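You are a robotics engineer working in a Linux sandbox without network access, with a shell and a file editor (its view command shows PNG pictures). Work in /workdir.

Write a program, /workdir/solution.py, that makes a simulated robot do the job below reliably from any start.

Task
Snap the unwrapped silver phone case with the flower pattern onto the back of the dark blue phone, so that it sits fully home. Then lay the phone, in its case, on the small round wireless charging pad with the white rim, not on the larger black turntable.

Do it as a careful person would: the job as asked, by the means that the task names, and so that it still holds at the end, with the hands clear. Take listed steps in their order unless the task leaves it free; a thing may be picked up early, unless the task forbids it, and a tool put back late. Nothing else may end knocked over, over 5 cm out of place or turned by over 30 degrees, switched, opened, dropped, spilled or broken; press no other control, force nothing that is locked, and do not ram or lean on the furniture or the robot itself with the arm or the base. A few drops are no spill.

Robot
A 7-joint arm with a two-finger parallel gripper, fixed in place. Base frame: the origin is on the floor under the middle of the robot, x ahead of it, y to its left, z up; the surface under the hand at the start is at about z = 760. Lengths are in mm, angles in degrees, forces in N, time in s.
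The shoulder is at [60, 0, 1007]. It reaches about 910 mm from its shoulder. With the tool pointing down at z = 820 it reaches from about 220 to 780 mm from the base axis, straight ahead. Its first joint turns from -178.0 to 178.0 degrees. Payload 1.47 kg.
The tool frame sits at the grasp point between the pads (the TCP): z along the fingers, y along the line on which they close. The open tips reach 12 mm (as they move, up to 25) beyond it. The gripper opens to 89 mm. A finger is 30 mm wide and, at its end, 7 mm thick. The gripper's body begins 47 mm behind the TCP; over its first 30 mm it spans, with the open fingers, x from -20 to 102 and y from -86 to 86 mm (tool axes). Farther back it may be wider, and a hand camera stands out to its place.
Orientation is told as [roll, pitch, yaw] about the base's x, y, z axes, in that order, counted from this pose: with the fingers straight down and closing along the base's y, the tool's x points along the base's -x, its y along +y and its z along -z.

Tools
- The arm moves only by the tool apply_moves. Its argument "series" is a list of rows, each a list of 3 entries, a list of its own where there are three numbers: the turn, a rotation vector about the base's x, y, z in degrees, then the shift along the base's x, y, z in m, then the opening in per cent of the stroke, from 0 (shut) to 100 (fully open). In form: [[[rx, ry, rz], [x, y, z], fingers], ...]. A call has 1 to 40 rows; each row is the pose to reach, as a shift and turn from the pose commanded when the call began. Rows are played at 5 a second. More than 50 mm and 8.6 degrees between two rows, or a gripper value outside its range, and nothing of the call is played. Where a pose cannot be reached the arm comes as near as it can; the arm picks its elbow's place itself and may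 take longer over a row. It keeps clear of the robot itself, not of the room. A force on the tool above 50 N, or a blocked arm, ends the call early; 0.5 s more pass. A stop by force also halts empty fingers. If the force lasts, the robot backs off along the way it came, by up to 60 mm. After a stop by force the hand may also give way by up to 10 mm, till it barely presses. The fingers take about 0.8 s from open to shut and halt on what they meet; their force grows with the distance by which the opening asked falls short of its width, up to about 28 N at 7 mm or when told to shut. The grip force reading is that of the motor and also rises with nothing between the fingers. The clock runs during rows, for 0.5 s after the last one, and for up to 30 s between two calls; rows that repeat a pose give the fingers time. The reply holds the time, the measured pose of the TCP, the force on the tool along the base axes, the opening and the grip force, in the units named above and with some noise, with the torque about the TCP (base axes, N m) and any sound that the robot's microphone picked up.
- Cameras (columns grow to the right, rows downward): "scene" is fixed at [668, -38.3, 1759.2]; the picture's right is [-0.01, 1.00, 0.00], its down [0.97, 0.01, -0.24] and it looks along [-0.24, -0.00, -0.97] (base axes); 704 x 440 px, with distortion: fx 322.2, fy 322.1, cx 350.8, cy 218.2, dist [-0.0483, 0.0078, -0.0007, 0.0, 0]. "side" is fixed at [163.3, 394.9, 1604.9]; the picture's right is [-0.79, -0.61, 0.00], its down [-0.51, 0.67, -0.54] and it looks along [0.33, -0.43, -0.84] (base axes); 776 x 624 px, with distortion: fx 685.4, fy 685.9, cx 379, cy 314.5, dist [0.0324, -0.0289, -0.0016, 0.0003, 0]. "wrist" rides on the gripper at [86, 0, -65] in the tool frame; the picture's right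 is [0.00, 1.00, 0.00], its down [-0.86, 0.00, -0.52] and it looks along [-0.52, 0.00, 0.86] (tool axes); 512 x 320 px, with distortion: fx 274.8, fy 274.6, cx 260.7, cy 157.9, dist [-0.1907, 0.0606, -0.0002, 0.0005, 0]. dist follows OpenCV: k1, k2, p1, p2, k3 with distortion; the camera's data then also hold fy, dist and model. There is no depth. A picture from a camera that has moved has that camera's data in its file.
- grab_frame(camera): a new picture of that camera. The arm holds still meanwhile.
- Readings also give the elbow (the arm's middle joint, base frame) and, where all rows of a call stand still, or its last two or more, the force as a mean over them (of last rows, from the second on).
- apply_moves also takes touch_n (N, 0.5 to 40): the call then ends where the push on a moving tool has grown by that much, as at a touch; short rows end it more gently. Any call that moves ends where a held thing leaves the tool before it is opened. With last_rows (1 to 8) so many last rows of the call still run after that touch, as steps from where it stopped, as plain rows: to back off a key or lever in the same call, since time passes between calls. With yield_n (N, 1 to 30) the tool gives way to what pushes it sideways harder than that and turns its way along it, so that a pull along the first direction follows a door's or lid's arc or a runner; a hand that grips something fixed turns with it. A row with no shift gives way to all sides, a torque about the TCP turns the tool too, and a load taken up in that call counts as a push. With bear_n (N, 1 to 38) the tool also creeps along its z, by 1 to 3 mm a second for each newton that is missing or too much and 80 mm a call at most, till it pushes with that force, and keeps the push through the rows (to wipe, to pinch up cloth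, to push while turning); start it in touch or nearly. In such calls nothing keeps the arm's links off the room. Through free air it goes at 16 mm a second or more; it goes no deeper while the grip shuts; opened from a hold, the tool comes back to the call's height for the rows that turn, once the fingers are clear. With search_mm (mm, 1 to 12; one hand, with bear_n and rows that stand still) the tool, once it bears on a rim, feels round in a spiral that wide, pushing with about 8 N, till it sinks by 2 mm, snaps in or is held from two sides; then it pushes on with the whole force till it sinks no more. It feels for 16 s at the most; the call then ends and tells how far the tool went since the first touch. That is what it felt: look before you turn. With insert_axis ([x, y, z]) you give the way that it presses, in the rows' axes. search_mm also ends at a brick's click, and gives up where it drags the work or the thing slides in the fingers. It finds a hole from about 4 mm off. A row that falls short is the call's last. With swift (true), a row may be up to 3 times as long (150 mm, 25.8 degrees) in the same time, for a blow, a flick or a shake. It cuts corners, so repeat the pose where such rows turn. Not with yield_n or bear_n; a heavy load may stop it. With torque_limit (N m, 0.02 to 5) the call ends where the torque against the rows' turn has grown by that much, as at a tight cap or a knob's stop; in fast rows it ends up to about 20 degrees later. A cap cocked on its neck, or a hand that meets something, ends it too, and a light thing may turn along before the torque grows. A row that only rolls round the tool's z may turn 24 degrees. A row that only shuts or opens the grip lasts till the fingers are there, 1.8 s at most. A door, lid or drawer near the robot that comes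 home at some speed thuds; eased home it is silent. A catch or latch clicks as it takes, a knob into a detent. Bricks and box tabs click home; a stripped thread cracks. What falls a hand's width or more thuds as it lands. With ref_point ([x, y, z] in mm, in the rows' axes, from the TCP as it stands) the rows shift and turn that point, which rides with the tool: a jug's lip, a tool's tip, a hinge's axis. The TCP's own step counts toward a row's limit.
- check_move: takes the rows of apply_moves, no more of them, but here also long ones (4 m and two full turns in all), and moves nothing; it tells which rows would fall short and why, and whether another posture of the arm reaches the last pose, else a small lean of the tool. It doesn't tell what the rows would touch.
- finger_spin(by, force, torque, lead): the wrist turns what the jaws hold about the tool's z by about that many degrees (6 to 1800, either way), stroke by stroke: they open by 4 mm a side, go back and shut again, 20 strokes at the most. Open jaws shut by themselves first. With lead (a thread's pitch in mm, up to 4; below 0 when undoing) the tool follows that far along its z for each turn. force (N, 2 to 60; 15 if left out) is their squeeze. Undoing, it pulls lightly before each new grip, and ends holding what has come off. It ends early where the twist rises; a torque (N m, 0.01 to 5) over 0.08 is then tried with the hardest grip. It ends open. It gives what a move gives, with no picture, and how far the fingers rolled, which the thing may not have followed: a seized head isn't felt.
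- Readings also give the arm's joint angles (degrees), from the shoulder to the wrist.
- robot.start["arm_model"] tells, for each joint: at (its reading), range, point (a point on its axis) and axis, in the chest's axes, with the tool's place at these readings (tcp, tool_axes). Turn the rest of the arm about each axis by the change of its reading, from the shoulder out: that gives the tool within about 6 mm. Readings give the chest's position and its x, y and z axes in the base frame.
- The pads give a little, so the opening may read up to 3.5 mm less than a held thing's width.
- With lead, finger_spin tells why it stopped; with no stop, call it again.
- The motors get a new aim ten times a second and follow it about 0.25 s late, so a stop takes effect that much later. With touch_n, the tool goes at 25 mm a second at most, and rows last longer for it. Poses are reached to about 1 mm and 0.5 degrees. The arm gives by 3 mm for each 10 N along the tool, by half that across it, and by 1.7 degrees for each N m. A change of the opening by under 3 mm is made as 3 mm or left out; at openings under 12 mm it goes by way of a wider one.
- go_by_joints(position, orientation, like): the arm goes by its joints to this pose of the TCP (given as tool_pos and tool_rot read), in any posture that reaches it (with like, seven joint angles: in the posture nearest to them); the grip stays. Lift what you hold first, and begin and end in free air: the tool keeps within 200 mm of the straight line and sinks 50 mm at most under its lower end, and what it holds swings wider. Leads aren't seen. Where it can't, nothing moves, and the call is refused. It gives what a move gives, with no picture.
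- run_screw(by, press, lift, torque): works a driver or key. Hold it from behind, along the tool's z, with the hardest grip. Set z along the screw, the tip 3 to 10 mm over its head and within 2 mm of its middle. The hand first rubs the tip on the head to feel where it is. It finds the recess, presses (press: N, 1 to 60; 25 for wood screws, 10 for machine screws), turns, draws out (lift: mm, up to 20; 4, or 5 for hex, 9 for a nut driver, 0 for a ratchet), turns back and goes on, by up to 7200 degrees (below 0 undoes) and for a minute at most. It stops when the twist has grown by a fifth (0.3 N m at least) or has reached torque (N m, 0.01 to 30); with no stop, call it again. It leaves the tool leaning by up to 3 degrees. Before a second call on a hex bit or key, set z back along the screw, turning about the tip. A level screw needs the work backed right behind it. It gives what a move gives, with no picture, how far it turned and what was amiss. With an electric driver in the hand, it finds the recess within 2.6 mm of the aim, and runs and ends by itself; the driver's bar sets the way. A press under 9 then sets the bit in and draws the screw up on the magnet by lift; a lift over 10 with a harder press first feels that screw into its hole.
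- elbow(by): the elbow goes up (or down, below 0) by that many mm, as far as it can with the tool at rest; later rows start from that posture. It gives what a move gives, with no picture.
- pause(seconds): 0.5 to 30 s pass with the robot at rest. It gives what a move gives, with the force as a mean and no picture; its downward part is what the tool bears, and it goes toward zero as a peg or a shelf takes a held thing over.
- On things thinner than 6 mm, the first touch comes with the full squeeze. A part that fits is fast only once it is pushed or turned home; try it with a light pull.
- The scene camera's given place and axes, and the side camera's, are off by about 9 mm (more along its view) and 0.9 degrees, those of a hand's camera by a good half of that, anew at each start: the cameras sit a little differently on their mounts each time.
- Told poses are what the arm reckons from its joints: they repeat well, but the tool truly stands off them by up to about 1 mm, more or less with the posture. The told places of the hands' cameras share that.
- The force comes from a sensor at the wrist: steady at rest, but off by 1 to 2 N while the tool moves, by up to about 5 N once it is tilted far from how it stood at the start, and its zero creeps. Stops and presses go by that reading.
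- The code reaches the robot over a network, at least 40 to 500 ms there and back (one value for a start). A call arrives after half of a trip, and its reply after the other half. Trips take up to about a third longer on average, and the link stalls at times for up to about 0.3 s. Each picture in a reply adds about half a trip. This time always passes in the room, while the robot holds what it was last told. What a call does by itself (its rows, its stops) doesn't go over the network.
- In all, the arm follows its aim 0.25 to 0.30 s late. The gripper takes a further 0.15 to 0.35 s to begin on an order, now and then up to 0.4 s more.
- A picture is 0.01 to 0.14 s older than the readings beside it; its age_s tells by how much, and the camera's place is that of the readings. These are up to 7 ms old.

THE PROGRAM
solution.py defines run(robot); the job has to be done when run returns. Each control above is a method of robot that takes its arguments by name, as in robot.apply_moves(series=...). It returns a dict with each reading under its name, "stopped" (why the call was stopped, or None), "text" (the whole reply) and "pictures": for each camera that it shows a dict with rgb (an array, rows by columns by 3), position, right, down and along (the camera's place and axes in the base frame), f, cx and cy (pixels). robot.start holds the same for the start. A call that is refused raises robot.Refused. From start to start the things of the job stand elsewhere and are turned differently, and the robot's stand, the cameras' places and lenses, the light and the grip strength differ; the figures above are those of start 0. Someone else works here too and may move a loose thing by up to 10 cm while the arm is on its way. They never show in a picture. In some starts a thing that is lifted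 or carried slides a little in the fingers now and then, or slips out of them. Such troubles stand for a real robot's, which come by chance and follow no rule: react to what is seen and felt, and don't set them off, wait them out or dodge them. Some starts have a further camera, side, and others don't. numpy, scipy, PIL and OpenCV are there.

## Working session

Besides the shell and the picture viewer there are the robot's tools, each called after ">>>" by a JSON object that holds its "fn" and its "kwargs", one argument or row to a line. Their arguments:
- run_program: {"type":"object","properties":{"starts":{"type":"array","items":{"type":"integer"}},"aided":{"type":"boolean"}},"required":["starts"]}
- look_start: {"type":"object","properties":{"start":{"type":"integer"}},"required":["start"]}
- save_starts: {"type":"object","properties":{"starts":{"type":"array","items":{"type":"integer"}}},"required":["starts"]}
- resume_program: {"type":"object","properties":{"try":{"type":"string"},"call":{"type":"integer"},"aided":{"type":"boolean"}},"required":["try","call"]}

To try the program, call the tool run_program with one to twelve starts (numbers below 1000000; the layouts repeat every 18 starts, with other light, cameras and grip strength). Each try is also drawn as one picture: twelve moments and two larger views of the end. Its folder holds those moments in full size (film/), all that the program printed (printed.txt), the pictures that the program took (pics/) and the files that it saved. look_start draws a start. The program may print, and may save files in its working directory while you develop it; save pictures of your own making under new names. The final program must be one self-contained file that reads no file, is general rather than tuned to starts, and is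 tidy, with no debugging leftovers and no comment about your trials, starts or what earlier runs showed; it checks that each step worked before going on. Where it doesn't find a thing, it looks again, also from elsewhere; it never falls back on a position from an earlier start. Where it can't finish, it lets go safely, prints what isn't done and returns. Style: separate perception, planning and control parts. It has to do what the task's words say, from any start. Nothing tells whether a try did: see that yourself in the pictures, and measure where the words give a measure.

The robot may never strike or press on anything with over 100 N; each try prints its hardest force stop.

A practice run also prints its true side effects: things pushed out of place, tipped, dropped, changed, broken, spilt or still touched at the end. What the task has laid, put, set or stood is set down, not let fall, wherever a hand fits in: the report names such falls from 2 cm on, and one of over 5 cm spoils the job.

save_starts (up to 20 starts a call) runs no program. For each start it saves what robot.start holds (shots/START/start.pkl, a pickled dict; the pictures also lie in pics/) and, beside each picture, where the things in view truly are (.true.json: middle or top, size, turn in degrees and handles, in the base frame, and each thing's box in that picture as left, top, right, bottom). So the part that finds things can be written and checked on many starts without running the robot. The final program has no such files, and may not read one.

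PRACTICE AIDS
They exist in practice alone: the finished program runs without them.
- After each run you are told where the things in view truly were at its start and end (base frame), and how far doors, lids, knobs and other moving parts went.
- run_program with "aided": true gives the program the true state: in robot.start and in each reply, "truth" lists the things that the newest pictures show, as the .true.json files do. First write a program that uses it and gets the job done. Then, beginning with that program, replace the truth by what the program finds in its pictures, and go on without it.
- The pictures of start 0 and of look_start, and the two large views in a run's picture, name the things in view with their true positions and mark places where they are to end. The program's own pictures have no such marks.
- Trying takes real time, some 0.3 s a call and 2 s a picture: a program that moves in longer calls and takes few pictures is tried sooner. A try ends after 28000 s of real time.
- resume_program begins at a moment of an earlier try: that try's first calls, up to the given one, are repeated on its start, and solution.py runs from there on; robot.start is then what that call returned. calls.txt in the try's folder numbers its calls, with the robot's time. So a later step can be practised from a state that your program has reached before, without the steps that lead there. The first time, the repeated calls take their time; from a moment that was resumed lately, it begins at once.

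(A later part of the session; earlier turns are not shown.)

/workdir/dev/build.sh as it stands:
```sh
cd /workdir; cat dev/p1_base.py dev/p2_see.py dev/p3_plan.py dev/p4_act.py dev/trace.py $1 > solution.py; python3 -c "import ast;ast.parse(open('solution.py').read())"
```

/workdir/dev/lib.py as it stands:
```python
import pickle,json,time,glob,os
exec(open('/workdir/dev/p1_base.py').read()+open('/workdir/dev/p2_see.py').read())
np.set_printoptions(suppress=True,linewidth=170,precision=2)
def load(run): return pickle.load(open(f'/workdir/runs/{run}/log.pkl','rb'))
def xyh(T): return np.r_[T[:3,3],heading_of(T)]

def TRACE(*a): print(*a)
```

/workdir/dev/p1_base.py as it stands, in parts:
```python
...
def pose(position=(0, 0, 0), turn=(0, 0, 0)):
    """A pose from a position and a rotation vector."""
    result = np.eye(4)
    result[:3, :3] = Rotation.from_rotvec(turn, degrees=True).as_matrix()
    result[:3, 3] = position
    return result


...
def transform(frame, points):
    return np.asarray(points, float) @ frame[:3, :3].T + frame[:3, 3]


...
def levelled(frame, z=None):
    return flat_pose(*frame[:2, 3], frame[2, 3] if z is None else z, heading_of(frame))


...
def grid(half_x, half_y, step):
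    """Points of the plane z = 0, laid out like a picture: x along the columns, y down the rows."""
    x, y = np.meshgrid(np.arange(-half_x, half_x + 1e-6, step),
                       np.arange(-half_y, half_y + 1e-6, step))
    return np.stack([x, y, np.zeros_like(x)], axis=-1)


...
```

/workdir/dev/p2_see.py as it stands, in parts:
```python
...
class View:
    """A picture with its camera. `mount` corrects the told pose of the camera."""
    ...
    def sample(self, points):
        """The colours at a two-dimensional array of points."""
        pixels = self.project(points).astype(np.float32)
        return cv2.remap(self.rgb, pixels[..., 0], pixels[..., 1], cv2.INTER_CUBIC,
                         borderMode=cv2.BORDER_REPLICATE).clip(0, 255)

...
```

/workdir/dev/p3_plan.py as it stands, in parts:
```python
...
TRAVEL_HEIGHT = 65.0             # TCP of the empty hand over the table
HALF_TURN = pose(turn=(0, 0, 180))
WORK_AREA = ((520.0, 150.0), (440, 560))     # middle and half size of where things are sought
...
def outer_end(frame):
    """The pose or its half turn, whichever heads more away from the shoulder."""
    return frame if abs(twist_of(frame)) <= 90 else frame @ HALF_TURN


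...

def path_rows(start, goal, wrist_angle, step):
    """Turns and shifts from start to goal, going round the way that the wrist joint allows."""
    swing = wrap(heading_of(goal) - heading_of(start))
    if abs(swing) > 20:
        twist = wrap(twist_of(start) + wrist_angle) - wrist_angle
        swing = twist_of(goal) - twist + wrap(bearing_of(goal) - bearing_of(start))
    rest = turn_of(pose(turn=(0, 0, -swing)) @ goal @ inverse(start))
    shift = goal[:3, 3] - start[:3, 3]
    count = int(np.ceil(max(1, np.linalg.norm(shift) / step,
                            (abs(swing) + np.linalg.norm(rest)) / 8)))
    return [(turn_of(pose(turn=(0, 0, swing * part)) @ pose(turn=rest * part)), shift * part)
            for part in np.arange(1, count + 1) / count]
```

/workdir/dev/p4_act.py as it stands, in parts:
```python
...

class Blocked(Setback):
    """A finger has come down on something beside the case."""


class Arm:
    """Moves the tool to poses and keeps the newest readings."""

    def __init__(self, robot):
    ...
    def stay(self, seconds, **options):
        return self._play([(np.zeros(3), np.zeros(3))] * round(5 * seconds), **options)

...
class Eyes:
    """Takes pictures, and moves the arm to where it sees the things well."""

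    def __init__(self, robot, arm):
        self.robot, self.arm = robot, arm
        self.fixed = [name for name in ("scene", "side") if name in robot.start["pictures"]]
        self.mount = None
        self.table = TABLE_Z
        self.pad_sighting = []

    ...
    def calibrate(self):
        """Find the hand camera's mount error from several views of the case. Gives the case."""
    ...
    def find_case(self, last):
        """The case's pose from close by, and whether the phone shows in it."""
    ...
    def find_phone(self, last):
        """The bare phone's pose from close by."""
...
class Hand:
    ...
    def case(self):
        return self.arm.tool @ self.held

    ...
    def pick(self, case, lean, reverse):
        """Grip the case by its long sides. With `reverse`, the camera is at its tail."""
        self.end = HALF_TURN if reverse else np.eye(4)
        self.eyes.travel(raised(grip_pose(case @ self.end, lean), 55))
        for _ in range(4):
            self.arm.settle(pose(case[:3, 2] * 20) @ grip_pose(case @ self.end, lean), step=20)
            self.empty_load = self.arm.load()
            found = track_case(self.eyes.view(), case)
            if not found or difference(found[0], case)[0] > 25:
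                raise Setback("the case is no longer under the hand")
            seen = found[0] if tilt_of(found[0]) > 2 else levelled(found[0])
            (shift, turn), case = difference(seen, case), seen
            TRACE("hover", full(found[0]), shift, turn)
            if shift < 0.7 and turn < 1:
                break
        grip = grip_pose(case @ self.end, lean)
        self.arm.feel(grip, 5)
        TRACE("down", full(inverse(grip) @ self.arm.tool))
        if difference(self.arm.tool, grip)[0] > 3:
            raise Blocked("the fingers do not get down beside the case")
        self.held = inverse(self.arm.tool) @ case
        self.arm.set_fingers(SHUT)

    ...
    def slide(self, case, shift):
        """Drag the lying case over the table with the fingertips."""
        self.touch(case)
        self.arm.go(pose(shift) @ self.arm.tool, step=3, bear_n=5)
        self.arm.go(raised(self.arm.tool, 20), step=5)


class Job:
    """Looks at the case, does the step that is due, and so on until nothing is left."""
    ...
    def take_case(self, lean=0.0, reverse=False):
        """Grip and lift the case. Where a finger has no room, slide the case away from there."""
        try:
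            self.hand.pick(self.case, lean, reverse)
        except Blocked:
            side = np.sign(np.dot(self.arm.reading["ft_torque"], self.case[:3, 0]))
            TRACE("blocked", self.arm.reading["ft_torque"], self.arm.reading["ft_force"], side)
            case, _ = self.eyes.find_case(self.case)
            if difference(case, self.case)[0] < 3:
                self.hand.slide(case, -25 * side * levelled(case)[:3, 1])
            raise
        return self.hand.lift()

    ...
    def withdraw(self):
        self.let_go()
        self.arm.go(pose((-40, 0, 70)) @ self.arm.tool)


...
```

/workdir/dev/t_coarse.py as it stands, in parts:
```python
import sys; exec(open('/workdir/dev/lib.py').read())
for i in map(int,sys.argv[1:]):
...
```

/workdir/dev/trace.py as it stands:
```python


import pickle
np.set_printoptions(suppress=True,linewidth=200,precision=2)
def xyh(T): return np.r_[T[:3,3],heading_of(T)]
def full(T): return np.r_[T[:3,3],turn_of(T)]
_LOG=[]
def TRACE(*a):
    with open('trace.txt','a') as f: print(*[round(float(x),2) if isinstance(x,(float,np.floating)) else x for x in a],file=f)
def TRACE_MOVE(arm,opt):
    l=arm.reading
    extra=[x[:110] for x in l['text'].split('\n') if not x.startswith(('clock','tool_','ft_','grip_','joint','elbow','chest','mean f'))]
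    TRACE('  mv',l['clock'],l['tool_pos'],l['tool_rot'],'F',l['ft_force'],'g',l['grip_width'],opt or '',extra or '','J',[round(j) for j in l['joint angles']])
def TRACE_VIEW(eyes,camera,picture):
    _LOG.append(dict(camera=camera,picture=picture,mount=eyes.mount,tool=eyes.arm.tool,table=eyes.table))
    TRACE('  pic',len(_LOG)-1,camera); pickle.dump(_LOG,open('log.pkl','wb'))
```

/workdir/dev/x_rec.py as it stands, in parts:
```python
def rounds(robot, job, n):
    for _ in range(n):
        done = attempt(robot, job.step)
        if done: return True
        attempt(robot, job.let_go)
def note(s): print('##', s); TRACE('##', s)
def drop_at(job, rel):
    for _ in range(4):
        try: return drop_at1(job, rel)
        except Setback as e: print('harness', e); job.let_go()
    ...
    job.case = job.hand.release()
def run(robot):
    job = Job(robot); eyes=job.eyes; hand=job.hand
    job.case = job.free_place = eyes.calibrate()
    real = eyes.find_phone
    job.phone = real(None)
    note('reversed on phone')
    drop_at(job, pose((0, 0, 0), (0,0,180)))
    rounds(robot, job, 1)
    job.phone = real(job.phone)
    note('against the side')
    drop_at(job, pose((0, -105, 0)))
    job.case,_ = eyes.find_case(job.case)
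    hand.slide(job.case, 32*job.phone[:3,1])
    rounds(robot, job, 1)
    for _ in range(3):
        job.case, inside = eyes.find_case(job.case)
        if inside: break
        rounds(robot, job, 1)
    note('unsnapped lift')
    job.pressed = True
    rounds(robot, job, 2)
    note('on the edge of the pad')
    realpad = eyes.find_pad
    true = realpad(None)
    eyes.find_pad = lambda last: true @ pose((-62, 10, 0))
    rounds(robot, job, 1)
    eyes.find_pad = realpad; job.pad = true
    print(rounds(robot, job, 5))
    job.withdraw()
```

>>> {"fn": "run_program", "kwargs": {
  "starts": [5]
}}

```text
start 5: the program crashed; ended at 169 s after 97 calls; force stops 0; side effects: case silver on the floor; picture: runs/016_start5/film.png
truly, at the start (base frame, mm): phone middle [324.0, 191.0, 765.0], turned 174.0 degrees; charging pad top [850.0, 80.0, 769.0], turned -90.0 degrees; silver flower phone case middle [420.0, 50.0, 766.0], turned -90.0 degrees; microfibre cloth middle [594.0, -152.0, 761.0], its own corners [[518.0, -86.0, 761.0], [529.0, -224.0, 761.0], [666.0, -217.0, 761.0], [655.0, -80.0, 761.0]], 100% lying open; spray pump middle [575.0, -335.0, 891.0], slid to -0.0 (shut 0.0, open 6.0)
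truly, at the end (base frame, mm): phone middle [324.0, 192.0, 765.0], turned 174.0 degrees; charging pad top [850.0, 80.0, 769.0], turned -90.0 degrees; turntable platter middle [810.0, -95.0, 796.0], turned to -0.0 degrees (shut 0.0, open 360.0); turntable power key middle [732.0, -95.0, 776.0], slid to -0.0 (shut 0.0, open 2.0); display turntable middle [810.0, -95.0, 775.0], turned -90.0 degrees; printer 7 key middle [716.0, -258.0, 813.0], slid to -0.0 (shut 0.0, open 2.0); printer 4 key middle [741.0, -258.0, 813.0], slid to -0.0 (shut 0.0, open 2.0); printer 1 key middle [766.0, -258.0, 813.0], slid to -0.0 (shut 0.0, open 2.0); microfibre cloth middle [594.0, -152.0, 761.0], its own corners [[518.0, -86.0, 761.0], [529.0, -224.0, 761.0], [666.0, -217.0, 761.0], [655.0, -80.0, 761.0]], 100% lying open; printer 8 key middle [716.0, -286.0, 813.0], slid to -0.0 (shut 0.0, open 2.0); printer 5 key middle [741.0, -286.0, 813.0], slid to -0.0 (shut 0.0, open 2.0); printer 2 key middle [766.0, -286.0, 813.0], slid to -0.0 (shut 0.0, open 2.0); display turntable plug middle [1004.0, -95.0, 880.0], turned -90.0 degrees; wireless charging pad middle [850.0, 80.0, 764.0], turned -90.0 degrees; printer 9 key middle [716.0, -314.0, 813.0], slid to -0.0 (shut 0.0, open 2.0); printer 6 key middle [741.0, -314.0, 813.0], slid to -0.0 (shut 0.0, open 2.0)
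truly, parts that move: spray pump slides from 0 (shut) to 6 (open) mm: -0 at the start, -0 to -0 on the way, -0 at the end; turntable power key slides from 0 (shut) to 2 (open) mm: -0 at the start, -0 to -0 on the way, -0 at the end; turntable platter turns from 0 (shut) to 360 (open) degrees: -0 at the start, -0 to -0 on the way, -0 at the end; printer 7 key slides from 0 (shut) to 2 (open) mm: -0 at the start, -0 to -0 on the way, -0 at the end; printer 4 key slides from 0 (shut) to 2 (open) mm: -0 at the start, -0 to -0 on the way, -0 at the end; printer 8 key slides from 0 (shut) to 2 (open) mm: -0 at the start, -0 to -0 on the way, -0 at the end; phone power key slides from 0 (shut) to 1 (open) mm: -0 at the start, -0 to -0 on the way, -0 at the end; volume down key slides from 0 (shut) to 1 (open) mm: -0 at the start, -0 to -0 on the way, -0 at the end
## reversed on phone
## against the side
Traceback (most recent call last):
  File "solution.py", line 1152, in run
    job.case,_ = eyes.find_case(job.case)
                 ~~~~~~~~~~~~~~^^^^^^^^^^
  File "solution.py", line 790, in find_case
    for case in self.search("case", last):
                ~~~~~~~~~~~^^^^^^^^^^^^^^
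  File "solution.py", line 758, in search
    raise Setback(f"the {thing} is not to be seen")
<run_path>.Setback: the case is not to be seen
```

```bash
cd /workdir; sed -n '/## reversed/,$p' runs/016_start5/trace.txt | grep -v '^spot\|^  \|^load\|^held\|^hover\|^flash' | cut -c1-110 | head -20; cat > /tmp/t.py <<'E'
exec(open('/workdir/dev/lib.py').read())
ims=[]
for i in (5,11,2,3):
    s=pickle.load(open(f'/workdir/shots/{i}/start.pkl','rb'))
    v=View(s['pictures']['scene']); P=transform(pose((560,150,760)),grid(480,560,2.5))
    im=v.sample(P).astype(np.uint8).copy()
    for x in range(100,1000,100):
        c=int((x-80)/2.5); cv2.line(im,(c,0),(c,12),(255,0,0),1); cv2.putText(im,str(x),(c-12,24),0,0.35,(255,0,0))
    ims.append(im)
cv2.imwrite('/tmp/a.png',np.hstack(ims)[...,::-1])
E
python3 /tmp/t.py
```

```text
## reversed on phone
case [420.18  50.65 770.03  -0.69   0.12  -0.47]
down [-0.24 -0.53  0.35 -0.2   0.   -0.06]
lowered 6.1
case [324.57 193.41 773.96  -2.09   1.73  83.93]
down [ 0.16 -0.82  0.12 -0.24 -0.28 -0.35]
lowered 0.91
phone 0.85 [323.97 192.92 767.7   83.86] 1.0 True
## against the side
case [419.97  50.59 770.14  -0.7    0.13  -0.61]
down [ 0.02  0.37  0.31  0.    0.3  -0.19]
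lowered -1.03
```

View /tmp/a.png

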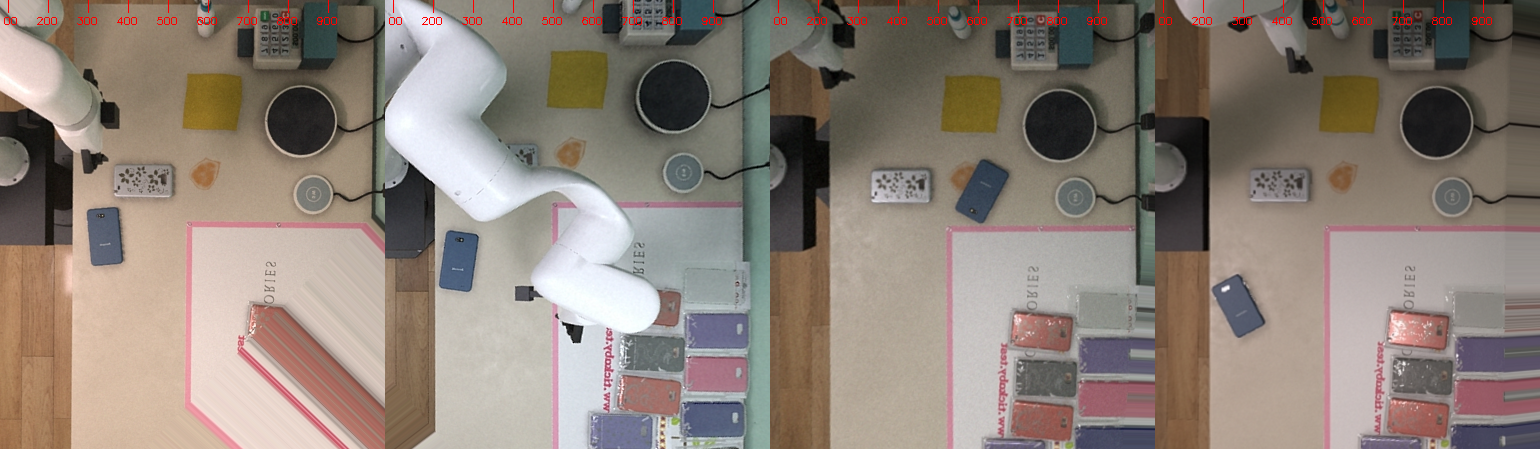

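```bash
cd /workdir; python3 - <<'E'
s=open('/workdir/dev/x_rec.py').read()
a=s.index("    note('reversed on phone')"); b=s.index("    note('against the side')")
s=s[:a]+s[b:]
open('/workdir/dev/x_rec.py','w').write(s)
s=open('/workdir/dev/p3_plan.py').read()
s=s.replace('''def path_rows(''','''def way_out(case, side):
    """The way to slide a case that is hemmed in on one side; never towards the table's edge."""
    along, across = outer_end(levelled(case))[:3, 0], levelled(case)[:3, 1]
    return next(way for way in (-side * across, along, -along) if way[0] > -0.3)


def path_rows(''')
open('/workdir/dev/p3_plan.py','w').write(s)
s=open('/workdir/dev/p4_act.py').read()
s=s.replace('self.hand.slide(case, -25 * side * levelled(case)[:3, 1])','self.hand.slide(case, 30 * way_out(case, side))')
open('/workdir/dev/p4_act.py','w').write(s)
E
sh dev/build.sh dev/x_rec.py
```

```text
(no output)
```

>>> {"fn": "run_program", "kwargs": {
  "starts": [10]
}}

```text
start 10: the program ran to its end; ended at 375 s after 259 calls; force stops 0; side effects: none; picture: runs/017_start10/film.png
truly, at the start (base frame, mm): phone middle [437.0, 328.0, 765.0], turned -123.0 degrees; charging pad top [800.0, 80.0, 769.0], turned -90.0 degrees; spray pump middle [525.0, -335.0, 891.0], slid to -0.0 (shut 0.0, open 6.0); screen cleaner spray middle [525.0, -335.0, 819.0], turned -90.0 degrees; microfibre cloth middle [544.0, -152.0, 761.0], its own corners [[468.0, -86.0, 761.0], [479.0, -224.0, 761.0], [616.0, -217.0, 761.0], [605.0, -80.0, 761.0]], 100% lying open; printer 7 key middle [666.0, -258.0, 813.0], slid to -0.0 (shut 0.0, open 2.0); printer 8 key middle [666.0, -286.0, 813.0], slid to -0.0 (shut 0.0, open 2.0); printer 9 key middle [666.0, -314.0, 813.0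], slid to -0.0 (shut 0.0, open 2.0); printer print key middle [666.0, -342.0, 813.0], slid to -0.0 (shut 0.0, open 2.0); printer 4 key middle [691.0, -258.0, 813.0], slid to -0.0 (shut 0.0, open 2.0); printer 5 key middle [691.0, -286.0, 813.0], slid to -0.0 (shut 0.0, open 2.0); printer 6 key middle [691.0, -314.0, 813.0], slid to -0.0 (shut 0.0, open 2.0); printer 0 key middle [691.0, -342.0, 813.0], slid to -0.0 (shut 0.0, open 2.0); printer 1 key middle [716.0, -258.0, 813.0], slid to -0.0 (shut 0.0, open 2.0); printer 2 key middle [716.0, -286.0, 813.0], slid to -0.0 (shut 0.0, open 2.0); printer 3 key middle [716.0, -314.0, 813.0], slid to -0.0 (shut 0.0, open 2.0)
truly, at the end (base frame, mm): phone middle [801.0, 81.0, 774.0], turned -84.0 degrees; charging pad top [800.0, 80.0, 769.0], turned -90.0 degrees; silver flower phone case middle [801.0, 81.0, 775.0], turned -84.0 degrees; wireless charging pad middle [800.0, 80.0, 764.0], turned -90.0 degrees; wireless charging pad plug middle [954.0, 80.0, 880.0], turned -90.0 degrees; wireless charging pad cord middle [916.0, 82.0, 786.0]; turntable platter middle [760.0, -95.0, 796.0], turned to -0.0 degrees (shut 0.0, open 360.0); display turntable middle [760.0, -95.0, 775.0], turned -90.0 degrees; turntable power key middle [682.0, -95.0, 776.0], slid to -0.0 (shut 0.0, open 2.0); display turntable plug middle [954.0, -95.0, 880.0], turned -90.0 degrees; display turntable cord middle [911.0, -92.0, 785.0]; clear argyle phone case middle [875.0, 359.0, 766.0], turned -88.0 degrees; empty case bag middle [869.0, 357.0, 760.0]; microfibre cloth middle [544.0, -152.0, 761.0], its own corners [[468.0, -86.0, 761.0], [479.0, -224.0, 761.0], [616.0, -217.0, 761.0], [605.0, -80.0, 761.0]], 100% lying open; printer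 1 key middle [716.0, -258.0, 813.0], slid to -0.0 (shut 0.0, open 2.0); printer 4 key middle [691.0, -258.0, 813.0], slid to -0.0 (shut 0.0, open 2.0)
truly, parts that move: spray pump slides from 0 (shut) to 6 (open) mm: -0 at the start, -0 to -0 on the way, -0 at the end; printer 7 key slides from 0 (shut) to 2 (open) mm: -0 at the start, -0 to -0 on the way, -0 at the end; printer 8 key slides from 0 (shut) to 2 (open) mm: -0 at the start, -0 to -0 on the way, -0 at the end; printer 9 key slides from 0 (shut) to 2 (open) mm: -0 at the start, -0 to -0 on the way, -0 at the end; printer print key slides from 0 (shut) to 2 (open) mm: -0 at the start, -0 to -0 on the way, -0 at the end; printer 4 key slides from 0 (shut) to 2 (open) mm: -0 at the start, -0 to -0 on the way, -0 at the end; printer 5 key slides from 0 (shut) to 2 (open) mm: -0 at the start, -0 to -0 on the way, -0 at the end; printer 6 key slides from 0 (shut) to 2 (open) mm: -0 at the start, -0 to -0 on the way, -0 at the end
## against the side
Setback: the fingers do not get down beside the case.
Setback: the fingers do not get down beside the case.
Setback: the fingers do not get down beside the case.
Setback: the fingers do not get down beside the case.
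## unsnapped lift
## on the edge of the pad
True
```

```bash
cd /workdir; sed -n '/## against/,$p' runs/017_start10/trace.txt | grep -v '^spot\|^  \|^held\|^hover\|^flash\|^check' | cut -c1-110 | head -64;  sed -n '/## against/,/## unsn/p' runs/017_start10/trace.txt | grep -B1 -A1 'bear_n.: 5' | cut -c1-100 | head -12
```

```text
## against the side
case [370.32  49.72 771.07   0.01   0.01   0.17]
load [-0.1, 0.0, -0.1] [0.0, -0.02, 0.0]
down [-0.3  -0.34 -0.39 -0.3  -0.    0.06]
lowered 0.16
case [380.61 239.57 771.5    0.2   -0.1  -32.62]
case [392.19 257.96 771.35   0.18  -0.09 -32.92]
phone 0.64 [437.54 329.06 768.57 -32.03] 0.79 True
load [0.0, 0.1, -0.1] [-0.01, -0.01, 0.0]
down [ 0.1  -0.35 -6.14  0.7   0.1  -0.32]
blocked [0.1, -0.09, 0.01] [-1.1, -0.9, 1.5] 1.0
case [392.24 258.02 771.47   0.22  -0.12 -32.9 ]
case [413.23 245.72 771.42   0.21  -0.1  -32.7 ]
case [413.24 245.72 771.55   0.15  -0.1  -32.69]
phone 0.62 [438.95 330.16 768.57 -31.68] 0.83 True
load [-0.3, -0.1, -0.3] [0.03, -0.04, 0.01]
down [ 0.13 -0.57 -6.6   0.2  -0.   -0.1 ]
blocked [0.11, -0.13, 0.02] [-1.5, -0.2, 1.9] 1.0
case [413.43 246.19 771.4    0.19  -0.1  -32.61]
case [432.44 235.76 771.5    0.25  -0.13 -32.37]
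case [432.15 235.69 771.48   0.22  -0.09 -32.35]
phone 0.62 [439.82 330.8  768.57 -31.08] 0.86 True
load [-0.3, 0.0, -0.1] [0.01, -0.05, 0.0]
down [-0.2  -1.59 -6.27  0.9   0.    0.06]
blocked [0.02, -0.05, 0.01] [-0.4, -0.3, 0.8] 1.0
case [432.55 236.13 771.65   0.25  -0.09 -32.21]
case [450.73 225.62 771.22   0.25  -0.07 -31.67]
case [450.87 225.57 771.38   0.27  -0.06 -31.68]
phone 0.61 [440.42 331.25 768.57 -30.58] 0.91 True
load [0.0, 0.0, 0.1] [0.01, 0.0, 0.0]
down [ 0.55 -1.4  -5.94  1.1   0.1  -0.05]
blocked [0.09, -0.09, 0.02] [-1.1, -0.7, 1.4] 1.0
case [450.84 226.19 771.3    0.29  -0.05 -31.36]
## unsnapped lift
case [473.12 213.38 771.3    0.26  -0.08 -30.55]
phone 0.61 [440.67 331.89 768.57 -30.2 ] 0.95 True
load [-0.5, -0.1, 0.2] [0.03, -0.07, 0.0]
down [-0.24 -0.22 -0.26  0.1   0.2   0.18]
lowered 0.45
case [440.88 332.66 772.34   0.22  -0.08 -30.65]
pressed 1
## on the edge of the pad
pad 0.4 [800.28  79.78 768.57   0.  ]
case [442.77 334.   771.15   0.28  -0.04 -30.58]
lean 0 True
load [-0.1, -0.1, 0.2] [0.02, -0.02, 0.0]
down [ 0.21  0.22  0.86  0.3  -0.1   0.14]
load [0.3, -0.1, -2.0] [0.03, 0.04, 0.0]
lowered -0.29
case [737.15  82.55 778.01   0.47  -5.28   6.42]
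load [-0.1, -0.1, 0.1] [0.03, 0.0, 0.0]
down [-0.17  0.   -1.04  0.14  0.38  0.43]
lowered -0.21
case [571.46  54.93 770.79   0.     0.03   5.89]
pad 0.4 [800.63  79.77 768.57   0.  ]
lean 10 True
load [0.1, -0.2, 0.1] [0.02, 0.01, 0.0]
down [-0.22 -0.36  0.52  0.05 -0.   -0.29]
load [0.0, -0.1, -2.1] [0.02, -0.02, -0.01]
lowered 0.7
case [800.99  80.21 779.65  -0.03   0.08   6.23]
  mv 70.1 [380.5, 239.5, 796.2] [-0.3, 0.0, 147.3] F [-0.1, -0.2, 0.8] g 0.0 {'touch_n': 3} ['stoppe
  mv 73.1 [397.9, 266.5, 795.9] [-0.1, 0.0, 147.4] F [-0.9, -1.6, 3.7] g 0.0 {'bear_n': 5}  J [53, 1
  mv 74.7 [398.1, 266.4, 814.4] [-0.2, 0.0, 147.3] F [0.0, 0.0, -0.2] g 0.0   J [53, 7, -15, 136, 3,
--
  mv 101.2 [391.9, 257.5, 796.0] [0.1, 0.0, 147.0] F [-0.3, -0.3, 0.3] g 0.0 {'touch_n': 3} ['stoppe
  mv 104.0 [417.3, 242.4, 795.8] [0.0, 0.0, 147.1] F [-2.1, 1.1, 6.1] g 0.0 {'bear_n': 5}  J [47, 10
  mv 105.6 [417.3, 242.1, 814.1] [0.0, 0.0, 147.0] F [-0.3, -0.3, -0.3] g 0.0   J [47, 8, -13, 136, 
--
  mv 133.5 [413.1, 246.5, 796.0] [-0.1, 0.0, 147.1] F [-0.4, -0.4, 0.6] g 0.0 {'touch_n': 3} ['stopp
  mv 136.5 [439.0, 230.2, 796.0] [0.1, 0.0, 147.3] F [-1.8, 0.4, 4.9] g 0.0 {'bear_n': 5}  J [43, 12
  mv 138.3 [439.5, 230.5, 814.7] [0.1, 0.2, 147.3] F [-0.3, 0.1, 0.2] g 0.0   J [43, 10, -11, 134, 3
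--
```

```bash
cd /workdir; python3 - <<'E'
def sub(old,new):
    global s
    assert old in s,old
    s=s.replace(old,new,1)
s=open('/workdir/dev/p3_plan.py').read()
sub('''    """The way to slide a case that is hemmed in on one side; never towards the table's edge."""
    along, across = outer_end(levelled(case))[:3, 0], levelled(case)[:3, 1]
    return next(way for way in (-side * across, along, -along) if way[0] > -0.3)''','''    """The way to slide a case that is hemmed in on one side, but not out to the table's edge."""
    along, across = outer_end(levelled(case))[:3, 0], levelled(case)[:3, 1]
    return next(way for way in (-side * across, along, -along)
                if way[0] > -0.3 or case[0, 3] > NEAR_EDGE_X)''')
sub('HALF_TURN =',"NEAR_EDGE_X = 360.0              # a case nearer than this is close to the table's edge\nHALF_TURN =")
open('/workdir/dev/p3_plan.py','w').write(s)
s=open('/workdir/dev/p4_act.py').read()
sub('''class Blocked(Setback):
    """A finger has come down on something beside the case."""
''','''class Blocked(Setback):
    """A finger has come down on something at the case's +y or -y side."""

    def __init__(self, side):
        super().__init__("the fingers do not get down beside the case")
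        self.side = side
''')
sub('''            raise Blocked("the fingers do not get down beside the case")
''','''            self.arm.stay(0.8, bear_n=6)
            TRACE("blocked", self.arm.reading["ft_torque"], self.arm.reading["ft_force"])
            raise Blocked(np.sign(np.dot(self.arm.reading["ft_torque"], case[:3, 0])))
''')
sub('''        except Blocked:
            side = np.sign(np.dot(self.arm.reading["ft_torque"], self.case[:3, 0]))
            TRACE("blocked", self.arm.reading["ft_torque"], self.arm.reading["ft_force"], side)
''','''        except Blocked as block:
''')
sub('way_out(case, side)','way_out(case, block.side)')
open('/workdir/dev/p4_act.py','w').write(s)
s=open('/workdir/dev/x_rec.py').read()
a=s.index('def run(')
s=s[:a]+'''def run(robot):
    job = Job(robot); eyes=job.eyes; hand=job.hand
    job.case = job.free_place = eyes.calibrate()
    job.phone = eyes.find_phone(None)
    note('against the side')
    drop_at(job, pose((0, -105, 0)))
    job.case,_ = eyes.find_case(job.case)
    hand.slide(job.case, 32*job.phone[:3,1])
    for _ in range(6):
        job.case, inside = eyes.find_case(job.case)
        if inside: break
        rounds(robot, job, 1)
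    note('unsnapped lift')
    job.pressed = True
    rounds(robot, job, 2)
    note('upright')
    r = job.arm.reaches; job.arm.reaches = lambda g: False
    rounds(robot, job, 1); job.arm.reaches = r
    note('pad moved')
    p = eyes.pad_has_moved; eyes.pad_has_moved = lambda: True
    rounds(robot, job, 1); eyes.pad_has_moved = p
    note('finish')
    print(rounds(robot, job, 5))
    job.withdraw()
'''
open('/workdir/dev/x_rec.py','w').write(s)
E
sh dev/build.sh dev/x_rec.py
```

```text
(no output)
```

>>> {"fn": "run_program", "kwargs": {
  "starts": [106]
}}

```text
start 106: the program ran to its end; ended at 354 s after 240 calls; force stops 0; side effects: none; picture: runs/018_start106/film.png
truly, at the start (base frame, mm): phone middle [422.0, 315.0, 765.0], turned -87.0 degrees; charging pad top [800.0, 80.0, 769.0], turned -90.0 degrees; spray pump middle [525.0, -335.0, 891.0], slid to -0.0 (shut 0.0, open 6.0); screen cleaner spray middle [525.0, -335.0, 819.0], turned -90.0 degrees; printer 7 key middle [666.0, -258.0, 813.0], slid to -0.0 (shut 0.0, open 2.0); printer 8 key middle [666.0, -286.0, 813.0], slid to -0.0 (shut 0.0, open 2.0); microfibre cloth middle [544.0, -152.0, 761.0], its own corners [[468.0, -86.0, 761.0], [479.0, -224.0, 761.0], [616.0, -217.0, 761.0], [605.0, -80.0, 761.0]], 100% lying open; printer 9 key middle [666.0, -314.0, 813.0], slid to -0.0 (shut 0.0, open 2.0); printer print key middle [666.0, -342.0, 813.0], slid to -0.0 (shut 0.0, open 2.0); printer 4 key middle [691.0, -258.0, 813.0], slid to -0.0 (shut 0.0, open 2.0); printer 5 key middle [691.0, -286.0, 813.0], slid to -0.0 (shut 0.0, open 2.0); printer 6 key middle [691.0, -314.0, 813.0], slid to -0.0 (shut 0.0, open 2.0); printer 0 key middle [691.0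, -342.0, 813.0], slid to -0.0 (shut 0.0, open 2.0); printer 1 key middle [716.0, -258.0, 813.0], slid to -0.0 (shut 0.0, open 2.0); printer 2 key middle [716.0, -286.0, 813.0], slid to -0.0 (shut 0.0, open 2.0); printer 3 key middle [716.0, -314.0, 813.0], slid to -0.0 (shut 0.0, open 2.0)
truly, at the end (base frame, mm): phone middle [800.0, 80.0, 774.0], turned -84.0 degrees; charging pad top [800.0, 80.0, 769.0], turned -90.0 degrees; silver flower phone case middle [800.0, 80.0, 775.0], turned -84.0 degrees; wireless charging pad middle [800.0, 80.0, 764.0], turned -90.0 degrees; wireless charging pad plug middle [954.0, 80.0, 880.0], turned -90.0 degrees; turntable platter middle [760.0, -95.0, 796.0], turned to -0.0 degrees (shut 0.0, open 360.0); wireless charging pad cord middle [916.0, 82.0, 786.0]; display turntable middle [760.0, -95.0, 775.0], turned -90.0 degrees; turntable power key middle [682.0, -95.0, 776.0], slid to -0.0 (shut 0.0, open 2.0); display turntable plug middle [954.0, -95.0, 880.0], turned -90.0 degrees; display turntable cord middle [911.0, -92.0, 785.0]; clear argyle phone case middle [875.0, 359.0, 766.0], turned -88.0 degrees; empty case bag middle [869.0, 357.0, 760.0]; microfibre cloth middle [544.0, -152.0, 761.0], its own corners [[468.0, -86.0, 761.0], [479.0, -224.0, 761.0], [616.0, -217.0, 761.0], [605.0, -80.0, 761.0]], 100% lying open; printer 1 key middle [716.0, -258.0, 813.0], slid to -0.0 (shut 0.0, open 2.0); printer 4 key middle [691.0, -258.0, 813.0], slid to -0.0 (shut 0.0, open 2.0)
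truly, parts that move: spray pump slides from 0 (shut) to 6 (open) mm: -0 at the start, -0 to -0 on the way, -0 at the end; printer 7 key slides from 0 (shut) to 2 (open) mm: -0 at the start, -0 to -0 on the way, -0 at the end; printer 8 key slides from 0 (shut) to 2 (open) mm: -0 at the start, -0 to -0 on the way, -0 at the end; printer 9 key slides from 0 (shut) to 2 (open) mm: -0 at the start, -0 to -0 on the way, -0 at the end; printer print key slides from 0 (shut) to 2 (open) mm: -0 at the start, -0 to -0 on the way, -0 at the end; printer 4 key slides from 0 (shut) to 2 (open) mm: -0 at the start, -0 to -0 on the way, -0 at the end; printer 5 key slides from 0 (shut) to 2 (open) mm: -0 at the start, -0 to -0 on the way, -0 at the end; printer 6 key slides from 0 (shut) to 2 (open) mm: -0 at the start, -0 to -0 on the way, -0 at the end
## against the side
Setback: the fingers do not get down beside the case.
## unsnapped lift
Setback: the phone does not come up with the case.
## upright
## pad moved
## finish
Setback: stopped in row 3: the held thing left the tool; the commanded pose is now the measured one.
True
```

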